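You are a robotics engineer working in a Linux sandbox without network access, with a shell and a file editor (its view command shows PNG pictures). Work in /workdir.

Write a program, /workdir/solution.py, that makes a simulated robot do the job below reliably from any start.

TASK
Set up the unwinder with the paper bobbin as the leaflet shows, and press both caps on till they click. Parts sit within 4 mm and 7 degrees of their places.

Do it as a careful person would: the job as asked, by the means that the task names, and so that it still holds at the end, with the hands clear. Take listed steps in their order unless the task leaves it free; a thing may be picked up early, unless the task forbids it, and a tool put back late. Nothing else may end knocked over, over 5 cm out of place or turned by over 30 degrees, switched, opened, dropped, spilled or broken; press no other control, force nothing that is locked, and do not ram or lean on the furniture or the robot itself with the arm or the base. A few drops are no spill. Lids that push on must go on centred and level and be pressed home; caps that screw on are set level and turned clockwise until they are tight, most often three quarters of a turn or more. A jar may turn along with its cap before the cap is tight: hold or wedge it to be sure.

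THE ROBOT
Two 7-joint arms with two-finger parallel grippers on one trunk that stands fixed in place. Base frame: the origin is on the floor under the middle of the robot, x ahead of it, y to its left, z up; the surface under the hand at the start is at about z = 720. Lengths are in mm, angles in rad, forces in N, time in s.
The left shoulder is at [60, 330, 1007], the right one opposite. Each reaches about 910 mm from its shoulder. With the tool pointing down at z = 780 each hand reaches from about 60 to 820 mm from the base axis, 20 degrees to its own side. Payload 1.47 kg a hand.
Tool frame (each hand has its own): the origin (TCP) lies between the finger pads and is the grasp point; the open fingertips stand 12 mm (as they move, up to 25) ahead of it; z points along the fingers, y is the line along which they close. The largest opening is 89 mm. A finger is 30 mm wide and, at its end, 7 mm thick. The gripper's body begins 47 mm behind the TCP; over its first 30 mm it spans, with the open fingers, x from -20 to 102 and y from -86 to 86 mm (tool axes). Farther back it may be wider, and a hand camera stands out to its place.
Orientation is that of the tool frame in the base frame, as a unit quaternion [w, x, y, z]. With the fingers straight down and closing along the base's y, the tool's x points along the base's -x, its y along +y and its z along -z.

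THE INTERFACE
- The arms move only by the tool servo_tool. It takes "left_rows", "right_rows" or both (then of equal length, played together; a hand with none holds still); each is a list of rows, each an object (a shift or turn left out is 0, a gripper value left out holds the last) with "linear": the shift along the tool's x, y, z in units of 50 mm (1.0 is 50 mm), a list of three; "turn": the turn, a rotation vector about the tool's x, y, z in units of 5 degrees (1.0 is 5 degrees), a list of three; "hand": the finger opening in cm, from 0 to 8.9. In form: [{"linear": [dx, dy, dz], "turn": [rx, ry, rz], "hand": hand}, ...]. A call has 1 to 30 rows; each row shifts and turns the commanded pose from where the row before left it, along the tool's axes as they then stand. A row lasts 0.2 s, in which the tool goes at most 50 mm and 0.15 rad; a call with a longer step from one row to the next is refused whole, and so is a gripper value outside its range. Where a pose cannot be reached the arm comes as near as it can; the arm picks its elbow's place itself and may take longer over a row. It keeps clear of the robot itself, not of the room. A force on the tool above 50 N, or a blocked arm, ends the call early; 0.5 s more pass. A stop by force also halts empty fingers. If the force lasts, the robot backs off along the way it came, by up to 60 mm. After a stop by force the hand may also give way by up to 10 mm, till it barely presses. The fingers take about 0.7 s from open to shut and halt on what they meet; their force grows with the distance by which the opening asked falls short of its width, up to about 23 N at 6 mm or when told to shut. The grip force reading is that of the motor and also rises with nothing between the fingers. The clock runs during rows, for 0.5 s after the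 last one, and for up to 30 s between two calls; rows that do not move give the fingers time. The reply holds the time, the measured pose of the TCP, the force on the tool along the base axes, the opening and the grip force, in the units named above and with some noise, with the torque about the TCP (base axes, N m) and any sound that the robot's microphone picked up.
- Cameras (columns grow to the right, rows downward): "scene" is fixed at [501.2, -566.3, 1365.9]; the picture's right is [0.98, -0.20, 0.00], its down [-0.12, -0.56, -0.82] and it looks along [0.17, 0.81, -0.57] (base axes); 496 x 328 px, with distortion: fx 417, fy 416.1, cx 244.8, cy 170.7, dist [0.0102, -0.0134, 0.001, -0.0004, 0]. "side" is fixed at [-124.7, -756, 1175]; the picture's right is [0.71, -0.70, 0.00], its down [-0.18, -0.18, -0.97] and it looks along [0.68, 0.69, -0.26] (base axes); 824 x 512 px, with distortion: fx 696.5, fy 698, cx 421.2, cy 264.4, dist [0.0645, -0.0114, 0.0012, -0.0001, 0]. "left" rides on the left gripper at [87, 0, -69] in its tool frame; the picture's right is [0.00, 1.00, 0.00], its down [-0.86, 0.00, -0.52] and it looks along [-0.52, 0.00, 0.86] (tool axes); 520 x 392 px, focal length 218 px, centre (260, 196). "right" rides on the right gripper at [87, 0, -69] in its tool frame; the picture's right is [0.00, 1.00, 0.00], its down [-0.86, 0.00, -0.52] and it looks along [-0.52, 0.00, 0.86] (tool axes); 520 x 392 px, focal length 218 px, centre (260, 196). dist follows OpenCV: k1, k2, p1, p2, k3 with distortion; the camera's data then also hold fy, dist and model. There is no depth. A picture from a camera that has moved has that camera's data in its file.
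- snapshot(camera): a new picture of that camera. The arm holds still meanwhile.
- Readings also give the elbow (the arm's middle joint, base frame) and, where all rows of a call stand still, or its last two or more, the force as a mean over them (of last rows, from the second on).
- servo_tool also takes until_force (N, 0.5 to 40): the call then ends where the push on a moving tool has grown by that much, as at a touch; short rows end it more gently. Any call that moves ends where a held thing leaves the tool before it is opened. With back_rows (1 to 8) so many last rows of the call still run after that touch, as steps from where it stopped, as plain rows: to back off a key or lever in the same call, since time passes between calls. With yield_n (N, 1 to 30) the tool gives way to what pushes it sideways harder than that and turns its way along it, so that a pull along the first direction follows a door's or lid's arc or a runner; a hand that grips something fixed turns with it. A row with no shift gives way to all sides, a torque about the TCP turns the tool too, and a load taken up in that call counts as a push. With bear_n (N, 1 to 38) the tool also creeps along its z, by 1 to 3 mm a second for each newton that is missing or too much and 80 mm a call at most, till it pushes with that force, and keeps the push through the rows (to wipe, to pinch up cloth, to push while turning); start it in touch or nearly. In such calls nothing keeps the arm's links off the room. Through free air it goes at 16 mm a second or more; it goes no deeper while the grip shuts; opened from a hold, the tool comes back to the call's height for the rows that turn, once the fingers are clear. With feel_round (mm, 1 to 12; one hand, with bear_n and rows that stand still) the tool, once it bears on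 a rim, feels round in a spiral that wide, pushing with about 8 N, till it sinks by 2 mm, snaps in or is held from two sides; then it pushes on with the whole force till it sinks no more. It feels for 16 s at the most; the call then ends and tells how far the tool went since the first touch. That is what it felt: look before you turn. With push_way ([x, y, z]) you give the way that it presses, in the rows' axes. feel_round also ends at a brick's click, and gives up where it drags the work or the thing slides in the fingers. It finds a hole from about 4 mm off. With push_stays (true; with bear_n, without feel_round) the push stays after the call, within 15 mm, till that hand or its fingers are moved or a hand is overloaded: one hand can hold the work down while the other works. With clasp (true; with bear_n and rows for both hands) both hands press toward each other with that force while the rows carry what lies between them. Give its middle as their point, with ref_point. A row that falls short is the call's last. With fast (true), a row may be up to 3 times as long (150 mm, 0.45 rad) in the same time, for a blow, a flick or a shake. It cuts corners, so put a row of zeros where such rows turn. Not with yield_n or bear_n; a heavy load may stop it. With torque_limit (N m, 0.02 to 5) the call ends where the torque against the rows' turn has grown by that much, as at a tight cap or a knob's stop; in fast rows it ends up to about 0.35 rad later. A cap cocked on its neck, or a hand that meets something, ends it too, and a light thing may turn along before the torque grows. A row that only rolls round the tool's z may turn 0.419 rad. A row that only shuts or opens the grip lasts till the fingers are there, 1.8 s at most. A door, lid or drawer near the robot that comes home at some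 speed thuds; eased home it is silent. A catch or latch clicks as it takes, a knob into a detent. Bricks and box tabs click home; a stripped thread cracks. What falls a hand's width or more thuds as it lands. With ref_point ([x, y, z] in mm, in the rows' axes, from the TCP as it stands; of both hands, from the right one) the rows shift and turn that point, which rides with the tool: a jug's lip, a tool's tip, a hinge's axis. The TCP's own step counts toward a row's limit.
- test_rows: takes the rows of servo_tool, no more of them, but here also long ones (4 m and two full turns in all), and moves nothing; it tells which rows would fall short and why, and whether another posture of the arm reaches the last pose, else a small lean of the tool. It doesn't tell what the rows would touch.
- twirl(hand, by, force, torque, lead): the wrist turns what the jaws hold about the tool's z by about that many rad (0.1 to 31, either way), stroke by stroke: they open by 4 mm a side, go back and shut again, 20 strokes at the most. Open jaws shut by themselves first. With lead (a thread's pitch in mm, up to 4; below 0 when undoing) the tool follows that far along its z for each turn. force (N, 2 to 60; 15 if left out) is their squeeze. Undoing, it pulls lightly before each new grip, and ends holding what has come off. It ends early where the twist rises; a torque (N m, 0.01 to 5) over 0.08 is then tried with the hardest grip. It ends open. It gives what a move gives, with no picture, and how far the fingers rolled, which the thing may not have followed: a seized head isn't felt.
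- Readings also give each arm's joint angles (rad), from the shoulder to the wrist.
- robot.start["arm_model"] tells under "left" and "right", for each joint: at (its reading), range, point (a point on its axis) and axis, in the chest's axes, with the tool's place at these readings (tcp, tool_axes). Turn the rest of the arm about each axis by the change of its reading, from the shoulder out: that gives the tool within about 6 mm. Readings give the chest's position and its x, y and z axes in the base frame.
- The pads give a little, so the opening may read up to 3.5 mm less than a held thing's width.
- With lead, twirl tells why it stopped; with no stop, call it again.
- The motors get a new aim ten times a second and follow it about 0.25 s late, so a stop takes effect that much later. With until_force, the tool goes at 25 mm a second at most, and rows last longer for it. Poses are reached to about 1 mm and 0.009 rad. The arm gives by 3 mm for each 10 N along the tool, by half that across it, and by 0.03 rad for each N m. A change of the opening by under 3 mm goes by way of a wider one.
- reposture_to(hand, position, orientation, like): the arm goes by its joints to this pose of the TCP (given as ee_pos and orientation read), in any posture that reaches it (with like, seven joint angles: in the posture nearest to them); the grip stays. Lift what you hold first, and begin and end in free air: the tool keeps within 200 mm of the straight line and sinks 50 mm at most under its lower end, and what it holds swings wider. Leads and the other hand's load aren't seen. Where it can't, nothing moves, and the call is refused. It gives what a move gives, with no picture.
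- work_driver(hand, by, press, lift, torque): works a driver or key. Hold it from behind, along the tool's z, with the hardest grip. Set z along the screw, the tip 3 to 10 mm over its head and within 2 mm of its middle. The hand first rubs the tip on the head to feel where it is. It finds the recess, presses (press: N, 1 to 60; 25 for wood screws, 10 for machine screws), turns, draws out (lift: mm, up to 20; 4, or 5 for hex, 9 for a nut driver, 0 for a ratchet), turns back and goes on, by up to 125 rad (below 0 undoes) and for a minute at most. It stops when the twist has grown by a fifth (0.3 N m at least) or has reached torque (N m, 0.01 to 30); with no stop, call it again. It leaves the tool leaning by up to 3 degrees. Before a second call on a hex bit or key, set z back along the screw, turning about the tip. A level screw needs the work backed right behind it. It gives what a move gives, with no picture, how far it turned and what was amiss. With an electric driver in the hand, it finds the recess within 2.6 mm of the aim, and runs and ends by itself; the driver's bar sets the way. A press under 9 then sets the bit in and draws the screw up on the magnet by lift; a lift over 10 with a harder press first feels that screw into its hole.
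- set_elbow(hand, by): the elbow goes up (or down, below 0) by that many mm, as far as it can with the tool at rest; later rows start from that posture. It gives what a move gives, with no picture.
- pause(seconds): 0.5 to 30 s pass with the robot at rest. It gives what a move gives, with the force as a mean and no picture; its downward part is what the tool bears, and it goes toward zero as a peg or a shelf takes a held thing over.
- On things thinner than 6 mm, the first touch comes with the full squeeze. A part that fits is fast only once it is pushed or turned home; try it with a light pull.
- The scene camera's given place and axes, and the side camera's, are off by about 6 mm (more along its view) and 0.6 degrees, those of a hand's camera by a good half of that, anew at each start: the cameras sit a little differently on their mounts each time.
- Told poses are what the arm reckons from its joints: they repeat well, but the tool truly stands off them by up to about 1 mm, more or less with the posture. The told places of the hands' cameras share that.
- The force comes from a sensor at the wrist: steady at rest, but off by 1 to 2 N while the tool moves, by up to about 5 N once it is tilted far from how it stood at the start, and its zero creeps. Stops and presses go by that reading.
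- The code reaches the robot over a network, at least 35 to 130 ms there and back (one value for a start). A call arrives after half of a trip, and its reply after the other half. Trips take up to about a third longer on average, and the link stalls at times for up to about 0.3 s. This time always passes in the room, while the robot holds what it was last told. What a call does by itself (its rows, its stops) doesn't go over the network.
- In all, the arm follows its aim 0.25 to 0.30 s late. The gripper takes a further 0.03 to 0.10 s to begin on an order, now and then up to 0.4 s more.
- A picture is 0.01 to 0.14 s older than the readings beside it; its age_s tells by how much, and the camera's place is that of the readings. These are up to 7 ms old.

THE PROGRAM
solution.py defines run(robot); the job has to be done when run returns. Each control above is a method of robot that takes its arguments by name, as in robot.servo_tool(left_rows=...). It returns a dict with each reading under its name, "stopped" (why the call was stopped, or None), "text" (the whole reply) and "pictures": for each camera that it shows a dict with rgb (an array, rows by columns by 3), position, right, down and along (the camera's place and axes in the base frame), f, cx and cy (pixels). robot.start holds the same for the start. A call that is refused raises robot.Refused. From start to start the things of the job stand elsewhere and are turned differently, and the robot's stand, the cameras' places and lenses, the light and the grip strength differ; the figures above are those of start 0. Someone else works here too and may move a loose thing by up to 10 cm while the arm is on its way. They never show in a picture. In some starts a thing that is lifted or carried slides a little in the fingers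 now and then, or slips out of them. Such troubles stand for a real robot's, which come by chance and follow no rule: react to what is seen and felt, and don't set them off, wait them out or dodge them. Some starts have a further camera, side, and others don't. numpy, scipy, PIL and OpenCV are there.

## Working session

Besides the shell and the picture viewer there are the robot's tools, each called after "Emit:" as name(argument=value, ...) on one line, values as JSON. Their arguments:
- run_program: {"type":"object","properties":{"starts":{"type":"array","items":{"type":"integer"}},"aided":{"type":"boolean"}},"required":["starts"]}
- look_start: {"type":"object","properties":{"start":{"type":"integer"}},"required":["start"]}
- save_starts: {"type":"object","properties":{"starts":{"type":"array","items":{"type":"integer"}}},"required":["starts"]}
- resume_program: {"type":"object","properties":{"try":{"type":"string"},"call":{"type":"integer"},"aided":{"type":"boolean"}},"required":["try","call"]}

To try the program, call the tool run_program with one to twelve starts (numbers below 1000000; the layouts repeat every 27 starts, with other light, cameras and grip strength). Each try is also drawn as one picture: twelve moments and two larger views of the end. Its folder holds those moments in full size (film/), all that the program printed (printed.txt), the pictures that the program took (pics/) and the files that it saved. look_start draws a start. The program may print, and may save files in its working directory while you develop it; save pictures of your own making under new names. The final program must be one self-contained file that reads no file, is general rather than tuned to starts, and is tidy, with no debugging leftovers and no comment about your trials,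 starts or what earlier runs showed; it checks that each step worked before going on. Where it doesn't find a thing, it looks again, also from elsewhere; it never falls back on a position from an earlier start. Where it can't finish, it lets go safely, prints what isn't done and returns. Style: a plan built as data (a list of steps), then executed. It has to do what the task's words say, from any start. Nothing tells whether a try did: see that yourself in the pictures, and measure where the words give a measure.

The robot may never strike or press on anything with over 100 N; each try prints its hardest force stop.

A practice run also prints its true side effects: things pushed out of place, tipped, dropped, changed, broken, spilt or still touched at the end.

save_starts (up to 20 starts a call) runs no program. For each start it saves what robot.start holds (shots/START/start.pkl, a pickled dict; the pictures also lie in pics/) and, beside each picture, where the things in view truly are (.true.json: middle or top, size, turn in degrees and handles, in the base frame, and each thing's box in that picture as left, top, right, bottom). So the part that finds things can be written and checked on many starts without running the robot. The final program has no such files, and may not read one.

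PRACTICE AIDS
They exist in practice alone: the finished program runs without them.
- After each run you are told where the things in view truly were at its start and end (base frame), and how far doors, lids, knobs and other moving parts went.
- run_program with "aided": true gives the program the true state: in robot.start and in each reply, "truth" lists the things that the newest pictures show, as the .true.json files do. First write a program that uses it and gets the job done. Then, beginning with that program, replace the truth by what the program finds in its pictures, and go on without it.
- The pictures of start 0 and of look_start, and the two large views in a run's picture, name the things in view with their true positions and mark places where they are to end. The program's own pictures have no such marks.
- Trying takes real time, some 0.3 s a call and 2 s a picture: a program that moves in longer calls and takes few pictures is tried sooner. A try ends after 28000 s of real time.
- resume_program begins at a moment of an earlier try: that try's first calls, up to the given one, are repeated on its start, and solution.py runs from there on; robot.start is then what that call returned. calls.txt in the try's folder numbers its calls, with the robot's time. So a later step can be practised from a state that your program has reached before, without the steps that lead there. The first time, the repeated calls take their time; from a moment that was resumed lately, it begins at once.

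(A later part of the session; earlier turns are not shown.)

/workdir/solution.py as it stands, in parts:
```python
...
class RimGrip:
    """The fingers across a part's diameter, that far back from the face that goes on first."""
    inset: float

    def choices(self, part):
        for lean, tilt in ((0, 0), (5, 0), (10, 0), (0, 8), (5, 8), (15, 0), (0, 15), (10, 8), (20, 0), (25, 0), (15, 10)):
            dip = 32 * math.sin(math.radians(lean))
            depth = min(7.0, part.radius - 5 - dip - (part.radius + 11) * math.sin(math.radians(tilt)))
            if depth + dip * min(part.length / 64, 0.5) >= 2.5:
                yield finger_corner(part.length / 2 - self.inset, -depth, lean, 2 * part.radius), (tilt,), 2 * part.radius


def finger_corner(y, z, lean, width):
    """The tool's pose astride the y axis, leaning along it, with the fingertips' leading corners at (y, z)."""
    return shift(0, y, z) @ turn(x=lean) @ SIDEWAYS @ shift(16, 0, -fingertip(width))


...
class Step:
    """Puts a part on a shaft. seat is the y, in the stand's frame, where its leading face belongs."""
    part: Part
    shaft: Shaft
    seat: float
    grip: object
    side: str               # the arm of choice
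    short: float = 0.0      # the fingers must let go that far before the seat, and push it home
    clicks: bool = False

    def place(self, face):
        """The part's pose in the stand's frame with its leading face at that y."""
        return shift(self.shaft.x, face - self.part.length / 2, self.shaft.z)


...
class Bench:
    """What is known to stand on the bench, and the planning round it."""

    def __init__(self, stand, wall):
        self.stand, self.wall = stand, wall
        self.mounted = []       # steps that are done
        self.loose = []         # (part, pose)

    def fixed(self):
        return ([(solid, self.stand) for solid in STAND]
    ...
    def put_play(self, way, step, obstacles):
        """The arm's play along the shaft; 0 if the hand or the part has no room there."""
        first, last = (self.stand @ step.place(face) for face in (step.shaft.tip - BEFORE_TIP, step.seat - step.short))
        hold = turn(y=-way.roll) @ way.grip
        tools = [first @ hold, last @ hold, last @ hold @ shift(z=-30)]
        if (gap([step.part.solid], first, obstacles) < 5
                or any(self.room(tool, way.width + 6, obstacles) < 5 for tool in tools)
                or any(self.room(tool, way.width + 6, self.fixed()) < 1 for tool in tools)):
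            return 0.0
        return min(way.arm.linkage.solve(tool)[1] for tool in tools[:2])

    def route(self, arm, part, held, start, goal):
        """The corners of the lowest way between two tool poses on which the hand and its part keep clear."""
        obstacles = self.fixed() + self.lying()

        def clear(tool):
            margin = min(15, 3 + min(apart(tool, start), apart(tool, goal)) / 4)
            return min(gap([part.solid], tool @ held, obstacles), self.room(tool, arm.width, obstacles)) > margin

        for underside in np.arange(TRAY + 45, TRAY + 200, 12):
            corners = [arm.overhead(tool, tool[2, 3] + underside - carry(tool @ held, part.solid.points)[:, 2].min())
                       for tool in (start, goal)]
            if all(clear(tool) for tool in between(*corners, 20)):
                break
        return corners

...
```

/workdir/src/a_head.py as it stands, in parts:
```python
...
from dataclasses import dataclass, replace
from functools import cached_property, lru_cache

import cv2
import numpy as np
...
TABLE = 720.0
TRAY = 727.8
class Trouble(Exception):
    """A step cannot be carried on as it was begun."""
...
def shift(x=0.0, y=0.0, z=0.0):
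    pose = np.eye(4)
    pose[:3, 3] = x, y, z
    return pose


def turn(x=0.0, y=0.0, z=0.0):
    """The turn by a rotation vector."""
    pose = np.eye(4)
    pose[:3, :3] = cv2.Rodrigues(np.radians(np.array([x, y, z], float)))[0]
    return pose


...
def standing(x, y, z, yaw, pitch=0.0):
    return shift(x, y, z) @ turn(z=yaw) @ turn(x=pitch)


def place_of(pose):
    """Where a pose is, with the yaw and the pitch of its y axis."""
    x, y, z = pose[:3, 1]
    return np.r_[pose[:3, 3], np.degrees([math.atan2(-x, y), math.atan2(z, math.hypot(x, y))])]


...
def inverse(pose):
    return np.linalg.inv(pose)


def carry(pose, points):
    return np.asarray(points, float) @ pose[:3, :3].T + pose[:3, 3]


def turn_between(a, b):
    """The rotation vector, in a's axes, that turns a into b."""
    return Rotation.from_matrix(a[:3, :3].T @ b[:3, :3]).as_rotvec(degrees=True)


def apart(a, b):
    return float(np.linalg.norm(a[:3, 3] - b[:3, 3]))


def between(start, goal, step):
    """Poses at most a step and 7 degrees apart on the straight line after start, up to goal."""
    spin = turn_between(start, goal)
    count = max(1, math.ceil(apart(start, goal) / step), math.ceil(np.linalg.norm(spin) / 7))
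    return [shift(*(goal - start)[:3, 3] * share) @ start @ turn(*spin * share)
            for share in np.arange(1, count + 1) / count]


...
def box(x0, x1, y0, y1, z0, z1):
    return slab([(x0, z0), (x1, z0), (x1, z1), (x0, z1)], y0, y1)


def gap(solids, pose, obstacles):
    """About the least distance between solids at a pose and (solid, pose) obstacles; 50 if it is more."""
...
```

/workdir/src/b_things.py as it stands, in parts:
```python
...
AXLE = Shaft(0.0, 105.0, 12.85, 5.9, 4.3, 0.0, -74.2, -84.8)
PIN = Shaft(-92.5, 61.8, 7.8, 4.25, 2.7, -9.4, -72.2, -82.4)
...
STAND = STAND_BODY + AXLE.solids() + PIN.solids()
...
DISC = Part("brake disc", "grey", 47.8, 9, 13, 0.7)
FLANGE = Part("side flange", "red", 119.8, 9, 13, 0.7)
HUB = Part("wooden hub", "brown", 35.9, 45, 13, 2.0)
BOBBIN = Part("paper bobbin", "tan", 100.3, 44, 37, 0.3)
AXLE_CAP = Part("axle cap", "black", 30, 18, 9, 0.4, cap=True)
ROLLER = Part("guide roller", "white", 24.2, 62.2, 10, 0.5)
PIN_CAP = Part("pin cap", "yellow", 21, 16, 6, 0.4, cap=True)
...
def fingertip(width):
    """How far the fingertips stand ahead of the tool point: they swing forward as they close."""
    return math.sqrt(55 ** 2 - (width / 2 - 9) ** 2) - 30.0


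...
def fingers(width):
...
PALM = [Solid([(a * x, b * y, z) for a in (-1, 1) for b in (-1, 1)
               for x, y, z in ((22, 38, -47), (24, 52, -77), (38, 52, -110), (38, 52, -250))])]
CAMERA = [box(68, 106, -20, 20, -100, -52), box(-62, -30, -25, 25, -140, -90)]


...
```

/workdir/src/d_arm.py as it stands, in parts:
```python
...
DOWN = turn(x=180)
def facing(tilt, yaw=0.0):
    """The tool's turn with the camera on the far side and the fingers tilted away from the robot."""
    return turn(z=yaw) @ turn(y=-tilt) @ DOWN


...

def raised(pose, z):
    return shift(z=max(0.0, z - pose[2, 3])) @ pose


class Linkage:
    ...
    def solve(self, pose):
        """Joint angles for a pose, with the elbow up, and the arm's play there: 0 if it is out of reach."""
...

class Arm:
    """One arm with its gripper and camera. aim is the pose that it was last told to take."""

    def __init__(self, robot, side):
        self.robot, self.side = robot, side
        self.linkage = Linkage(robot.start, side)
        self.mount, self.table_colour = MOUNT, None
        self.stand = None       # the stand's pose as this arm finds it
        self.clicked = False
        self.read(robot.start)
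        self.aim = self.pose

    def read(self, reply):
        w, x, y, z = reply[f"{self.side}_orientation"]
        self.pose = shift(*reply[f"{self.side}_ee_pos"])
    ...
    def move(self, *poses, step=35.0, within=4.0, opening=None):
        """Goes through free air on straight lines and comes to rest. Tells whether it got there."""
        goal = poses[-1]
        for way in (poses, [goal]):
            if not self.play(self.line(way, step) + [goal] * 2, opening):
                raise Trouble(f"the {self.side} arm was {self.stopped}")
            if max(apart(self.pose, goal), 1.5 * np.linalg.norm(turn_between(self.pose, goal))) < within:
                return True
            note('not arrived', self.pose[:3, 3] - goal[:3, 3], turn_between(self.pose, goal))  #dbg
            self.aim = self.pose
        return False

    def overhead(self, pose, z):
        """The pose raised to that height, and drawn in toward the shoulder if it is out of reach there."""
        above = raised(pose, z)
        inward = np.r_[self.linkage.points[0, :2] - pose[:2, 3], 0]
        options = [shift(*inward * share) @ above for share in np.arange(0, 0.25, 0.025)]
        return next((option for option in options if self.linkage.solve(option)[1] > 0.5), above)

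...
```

```bash
cd /workdir && cat > src/e_plan.py <<'E'


# ---------------------------------------------------------------- grips
# A grip is given in the part's frame, with the tool coming from +z.

SIDEWAYS = turn(z=-90) @ DOWN


@dataclass(frozen=True, eq=False)
class Grip:
    pose: np.ndarray
    width: float
    tilts: tuple = (0,)     # the turns about the part's axis with which it may be picked, the best first
    slack: float = 12.0     # the fingers come that much wider
    floor: float = 4.0      # and keep that far above what the part lies on
    pitch: float = 0.0      # a part that is put down is let go at that pitch

    @property
    def on_faces(self):
        return abs(self.pose[1, 1]) > 0.9


def corner(y, z, lean, width):
    """The tool's pose astride the y axis, leaning along it, with the fingertips' leading corners at (y, z)."""
    return shift(0, y, z) @ turn(x=lean) @ SIDEWAYS @ shift(16, 0, -fingertip(width))


def by_faces(part, clear):
    """The fingers on a part's two faces, their tips that far from its axis."""
    tilts = (25, 35, 15, 45, 5, 55, -5, -15, -25, -35)
    return [Grip(shift(z=clear + fingertip(part.length)) @ DOWN, part.length, tilts, slack=20)]


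def by_rim(part, inset):
    """The fingers across a part's diameter, that far back from the face that goes on first."""
    grips = []
    for lean, tilt in sorted(product((0, 5, 10, 15, 20, 25), (0, 8, 15, 25)), key=lambda pair: pair[0] + 1.5 * pair[1]):
        dip = 32 * math.sin(math.radians(lean))
        depth = min(10.0, part.radius - 5 - dip - (part.radius + 13) * math.sin(math.radians(tilt)))
        if depth + dip * min(part.length / 64, 0.5) >= 2.5:
            pose = corner(part.length / 2 - inset, -depth, lean, 2 * part.radius)
            grips.append(Grip(pose, 2 * part.radius, tuple(dict.fromkeys((tilt, -tilt)))))
    return grips


def for_moving(part):
    """Grips from all sides that serve to stand a part on its rim elsewhere."""
    if part.radius > 40:
        return by_faces(part, part.radius - 30)
    grips = []
    for tilt, quarter in product((0, 20, 35, 50), range(4)):
        width = 2 * part.radius if quarter % 2 else part.length
        bite = (part.radius - 4) / (math.sin(math.radians(tilt)) + math.cos(math.radians(tilt)))
        pose = turn(z=90 * quarter) @ facing(tilt) @ shift(max(0, 16 - bite), 0, min(bite, 12) - fingertip(width))
        grips.append(Grip(pose, width, floor=2.0))
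    return grips


def for_raising(part):
    """Grips that serve to turn a part that lies on its +y face on to its rim.

    A wide part is taken by its wall, with a finger's corner in the bore.
    """
    round_about, grips = tuple(range(0, 360, 20)), []
    if part.radius > 40:
        depth = 0.27 * part.bore
        inner = math.sqrt(part.bore ** 2 / 4 - depth ** 2)
        width = part.radius - inner
        for side in (1, -1):
            pose = shift(x=side * ((part.radius + inner) / 2 + 1)) @ corner(depth - part.length / 2, 0, 45, width)
            grips.append(Grip(pose, width, round_about, slack=0.45 * part.bore, floor=1.0))
        return grips
    for lean, pitch in ((45, 0), (55, 0)) if part.length < part.radius else ((55, 20), (45, 15)):
        back, down = 32 * math.cos(math.radians(lean)), 32 * math.sin(math.radians(lean))
        z = down - part.radius + (2.5 - (1 + back) * math.sin(math.radians(pitch))) / math.cos(math.radians(pitch))
        pose = corner(part.length / 2 - 1, z, lean, 2 * part.radius)
        grips.append(Grip(pose, 2 * part.radius, round_about, floor=-1.0, pitch=-pitch))
    return grips


# ---------------------------------------------------------------- the plan

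@dataclass(frozen=True, eq=False)
class Step:
    """Puts a part on a shaft. seat is the y, in the stand's frame, where its leading face belongs."""
    part: Part
    shaft: Shaft
    seat: float
    grips: list
    side: str               # the arm of choice, and the side of the stand where the part waits
    short: float = 0.0      # the fingers must let go that far before the seat, and push it home

    def place(self, face):
        """The part's pose in the stand's frame with its leading face at that y."""
        return shift(self.shaft.x, face - self.part.length / 2, self.shaft.z)


PLAN = [
    Step(DISC, AXLE, 0.0, by_faces(DISC, 9.0), "left", short=16.0),
    Step(FLANGE, AXLE, -9.0, by_faces(FLANGE, 28.0), "left"),
    Step(HUB, AXLE, -18.0, by_rim(HUB, 8.0), "right"),
    Step(BOBBIN, AXLE, -18.0, by_faces(BOBBIN, 23.0), "right", short=17.0),
    Step(FLANGE, AXLE, -63.0, by_faces(FLANGE, 52.0), "left"),
    Step(AXLE_CAP, AXLE, -74.2, by_rim(AXLE_CAP, 3.0), "right"),
    Step(ROLLER, PIN, -9.4, by_rim(ROLLER, 15.0), "left"),
    Step(PIN_CAP, PIN, -72.2, by_rim(PIN_CAP, 2.0), "right"),
]
BEFORE_TIP = 7.0
HOVER = 70.0


# ---------------------------------------------------------------- finding a way

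@dataclass(eq=False)
class Loose:
    """A part that lies on the bench."""
    part: Part
    pose: np.ndarray

    @property
    def flat(self):
        return abs(self.pose[2, 1]) > 0.7

    @property
    def floor(self):
        return min(TRAY, carry(self.pose, self.part.solid.points)[:, 2].min())


@dataclass
class Way:
    """How one arm picks a part and where it takes it: on to its shaft, or to a spot on the table."""
    arm: Arm
    thing: Loose
    place: np.ndarray       # the part's pose, turned as the grip needs it
    grip: Grip
    roll: float = 0.0       # its turn about the shaft
    spot: np.ndarray = None

    @property
    def tool(self):
        return self.place @ self.grip.pose

    @property
    def opening(self):
        return self.grip.width + self.grip.slack


def choose(options):
    """Of (play, option) pairs, the first with full play, else the one with the most."""
    best = (0.0, None)
    for entry in options:
        best = max(best, entry, key=lambda entry: entry[0])
        if best[0] >= 1:
            break
    return best if best[0] > 0.2 else (0.0, None)


class Bench:
    """What is known to stand on the bench, and the planning round it."""

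    def __init__(self, stand, wall):
        self.stand, self.wall = stand, wall
        self.mounted = []       # the steps that are done
        self.loose = []
        self.failed = []        # the tool's poses at picks that came to nothing

    def fixed(self):
        return ([(solid, self.stand) for solid in STAND]
                + [(step.part.solid, self.stand @ step.place(step.seat)) for step in self.mounted])

    def lying(self, *but):
        return [(thing.part.solid, thing.pose) for thing in self.loose if thing not in but]

    def obstacles(self, *but):
        return self.fixed() + self.lying(*but)

    def room(self, tool, opening, obstacles):
        """How far the hand keeps from the obstacles and from the wall."""
        solids = fingers(opening) + BODY
        reach = max(carry(tool, hand_points(opening))[:, 1].max(), carry(tool, (0, 0, -250))[1] + 80)
        return min(gap(solids, tool, obstacles), self.wall - 15 - reach)

    def pick_play(self, way):
        """The arm's play at a pick, up to 1; 0 if the hand has no room there."""
        tool, obstacles = way.tool, self.obstacles(way.thing)
        hover = tool @ shift(z=-HOVER)
        if not handy(tool) or lowest(tool, way.opening) < way.thing.floor + way.grip.floor:
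            return 0.0
        if any(self.room(pose, way.opening, obstacles) < 3 for pose in (tool, tool @ shift(z=-35), hover)):
            return 0.0
        if self.lift(way.arm, way.thing.part, inverse(way.grip.pose), tool, way.grip.width, obstacles) is None:
            return 0.0
        tried = sum(apart(tool, other) < 6 and np.linalg.norm(turn_between(tool, other)) < 6 for other in self.failed)
        return way.arm.linkage.play(tool, hover) * 0.6 ** tried

    def picks(self, arm, thing, grip, either_end=True):
        """The best way to pick a part with a grip, with its play."""
        ends = [standing(*place_of(thing.pose @ turn(z=half))) for half in (0, 180)[:1 + either_end]]
        ends.sort(key=lambda pose: pose[2, 1] if thing.flat else -pose[1, 1])
        ways = [Way(arm, thing, end @ turn(y=-tilt), grip) for end in ends for tilt in grip.tilts]
        return choose((self.pick_play(way), way) for way in ways)

    def put_play(self, way, step, obstacles):
        """The arm's play along the shaft; 0 if the hand or the part has no room there."""
        first, last = (self.stand @ step.place(face) for face in (step.shaft.tip - BEFORE_TIP, step.seat - step.short))
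        hold = turn(y=-way.roll) @ way.grip.pose
        tools, opening = [first @ hold, last @ hold, last @ hold @ shift(z=-30)], way.grip.width + 6
        if (gap([step.part.solid], first, obstacles) < 5
                or any(self.room(tool, opening, obstacles) < 5 for tool in tools)
                or any(self.room(tool, opening, self.fixed()) < 1 for tool in tools)):
            return 0.0
        return way.arm.linkage.play(*tools[:2])

    def direct(self, arms, step, thing, ignoring=None):
        """A way to take a part straight to its shaft, or None."""
        def options():
            for arm, grip in product(sorted(arms, key=lambda arm: arm.side != step.side), step.grips):
                play, way = self.picks(arm, thing, grip, not step.part.cap)
                if way is not None:
                    puts = [replace(way, roll=roll) for roll in (25, 35, 15, 45, 55, 65, 75)]
                    later, way = choose((self.put_play(put, step, self.lying(thing, ignoring)), put) for put in puts)
                    yield min(play, later), way

        return choose(options())[1]

    def aside(self, arms, thing, spots, serves):
        """A way to stand a part on its rim at one of the spots, such that serves(pose) holds, or None."""
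        def puts(way):
            height, obstacles = TABLE + thing.part.height(way.grip.pitch), self.obstacles(thing)
            rolls = (25, 0) if way.grip.on_faces and len(way.grip.tilts) > 1 else (0,)
            for (x, y), yaw, roll in product(spots, (0, 180, -30, 150, 30, 210, -60, 120, 60, 240, -90, 90), rolls):
                spot = standing(x, y, height, yaw, way.grip.pitch) @ turn(y=-roll)
                tool = spot @ way.grip.pose
                if (handy(tool) and lowest(tool, way.opening) > TABLE + 1 and gap([thing.part.solid], spot, obstacles) > 20
                        and all(self.room(pose, way.opening, obstacles) > 20 for pose in (tool, tool @ shift(z=-60)))
                        and way.arm.linkage.play(tool, shift(z=100) @ tool) > 0.6):
                    yield replace(way, spot=spot), standing(x, y, TABLE + thing.part.radius, yaw)

        grips = for_raising(thing.part) if thing.flat else for_moving(thing.part)
        picks = [self.picks(arm, thing, grip) for grip in grips for arm in arms]
        for _, way in sorted(picks, key=lambda entry: -entry[0])[:6]:
            for put, rest in islice(puts(way), 12) if way else ():
                if serves(rest):
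                    return put
        return None

    def lift(self, arm, part, held, tool, width, obstacles):
        """The way out for a part at a pick: straight up if that is free, else first back along the fingers."""
        least = min(2.0, gap([part.solid], tool @ held, obstacles) - 2)
        back = -tool[:3, 2] * (1, 1, 0.3)
        for distance in (0, 30, 60, 90):
            out = shift(*back * distance / np.linalg.norm(back)) @ tool
            if all(gap([part.solid], pose @ held, obstacles) > least and self.room(pose, width, obstacles) > 2
                   for pose in between(tool, out, 20) + between(out, shift(z=120) @ out, 20)):
                return out
        return None

    def route(self, arm, part, held, start, goal):
        """The corners of the lowest way between two tool poses on which the hand and its part keep clear."""
        obstacles = self.obstacles()

        def at(tool, underside):
            bottom = min(carry(tool @ held, part.solid.points)[:, 2].min(), lowest(tool, arm.width))
            return arm.overhead(tool, tool[2, 3] + underside - bottom)

        def clear(tool):
            margin = min(15, 3 + min(apart(tool, start), apart(tool, goal)) / 4)
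            return min(gap([part.solid], tool @ held, obstacles), self.room(tool, arm.width, obstacles)) > margin

        for underside in np.arange(TRAY + 45, TRAY + 200, 12):
            corners = [at(tool, underside) for tool in (start, halfway(start, goal), goal)]
            if all(clear(tool) for a, b in zip(corners, corners[1:]) for tool in between(a, b, 20)):
                break
        return corners
E
python3 - <<'E'
def sub(f,a,b,n=1):
    s=open(f).read(); assert a in s,(f,a); open(f,'w').write(s.replace(a,b,n))
sub('/workdir/src/a_head.py','from functools import cached_property, lru_cache\n','from functools import cached_property, lru_cache\nfrom itertools import islice, product\n')
sub('/workdir/src/b_things.py','''CAMERA = [box(68, 106, -20, 20, -100, -52), box(-62, -30, -25, 25, -140, -90)]
''','''BODY = PALM + [box(68, 106, -20, 20, -100, -52), box(-62, -30, -25, 25, -140, -90)]


def hand_points(width):
    return np.concatenate([solid.points for solid in fingers(width) + BODY])


def lowest(tool, width):
    return carry(tool, hand_points(width))[:, 2].min()
''')
sub('/workdir/src/d_arm.py','''def raised(pose, z):''','''def bearing(tool):
    """The tool's turn as a tilt away from straight down (about x and y) and a twist of the wrist."""
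    axis = np.cross((0, 0, -1), tool[:3, 2])
    tilt = axis * math.degrees(math.atan2(np.linalg.norm(axis), -tool[2, 2])) / max(np.linalg.norm(axis), 1e-9)
    return np.r_[tilt[:2], place_of(turn(*-tilt) @ tool @ DOWN)[3]]


def handy(tool):
    """Whether the fingers point downward and the wrist is well short of the end of its twist."""
    return tool[2, 2] < -0.4 and abs(bearing(tool)[2]) < 140


def halfway(a, b):
    """The pose between two tool poses, on the side on which the wrist can twist from one to the other."""
    x, y, twist = (bearing(a) + bearing(b)) / 2
    return shift(*(a + b)[:3, 3] / 2) @ turn(x, y) @ turn(z=twist) @ DOWN


def raised(pose, z):''')
sub('/workdir/src/d_arm.py','''

class Arm:''','''
    def play(self, *poses):
        """The least play at some poses, up to 1."""
        least = 1.0
        for pose in poses:
            least = min(least, self.solve(pose)[1]) if least > 0 else 0.0
        return least


class Arm:''')
sub('/workdir/src/d_arm.py','''            self.aim = self.pose
        return False
''','''            self.aim = self.pose
        if apart(self.pose, goal) > 12:
            raise Trouble(f"the {self.side} arm did not get where it was sent")
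''')
sub('/workdir/src/d_arm.py','''comes to rest. Tells whether it got there."""''','''comes to rest."""''')
sub('/workdir/src/d_arm.py','''< within:
                return True''','''< within:
                return''')
sub('/workdir/src/d_arm.py','self.linkage.solve(option)[1] > 0.5','self.linkage.play(option) > 0.5')
E
```

```text
(no output)
```

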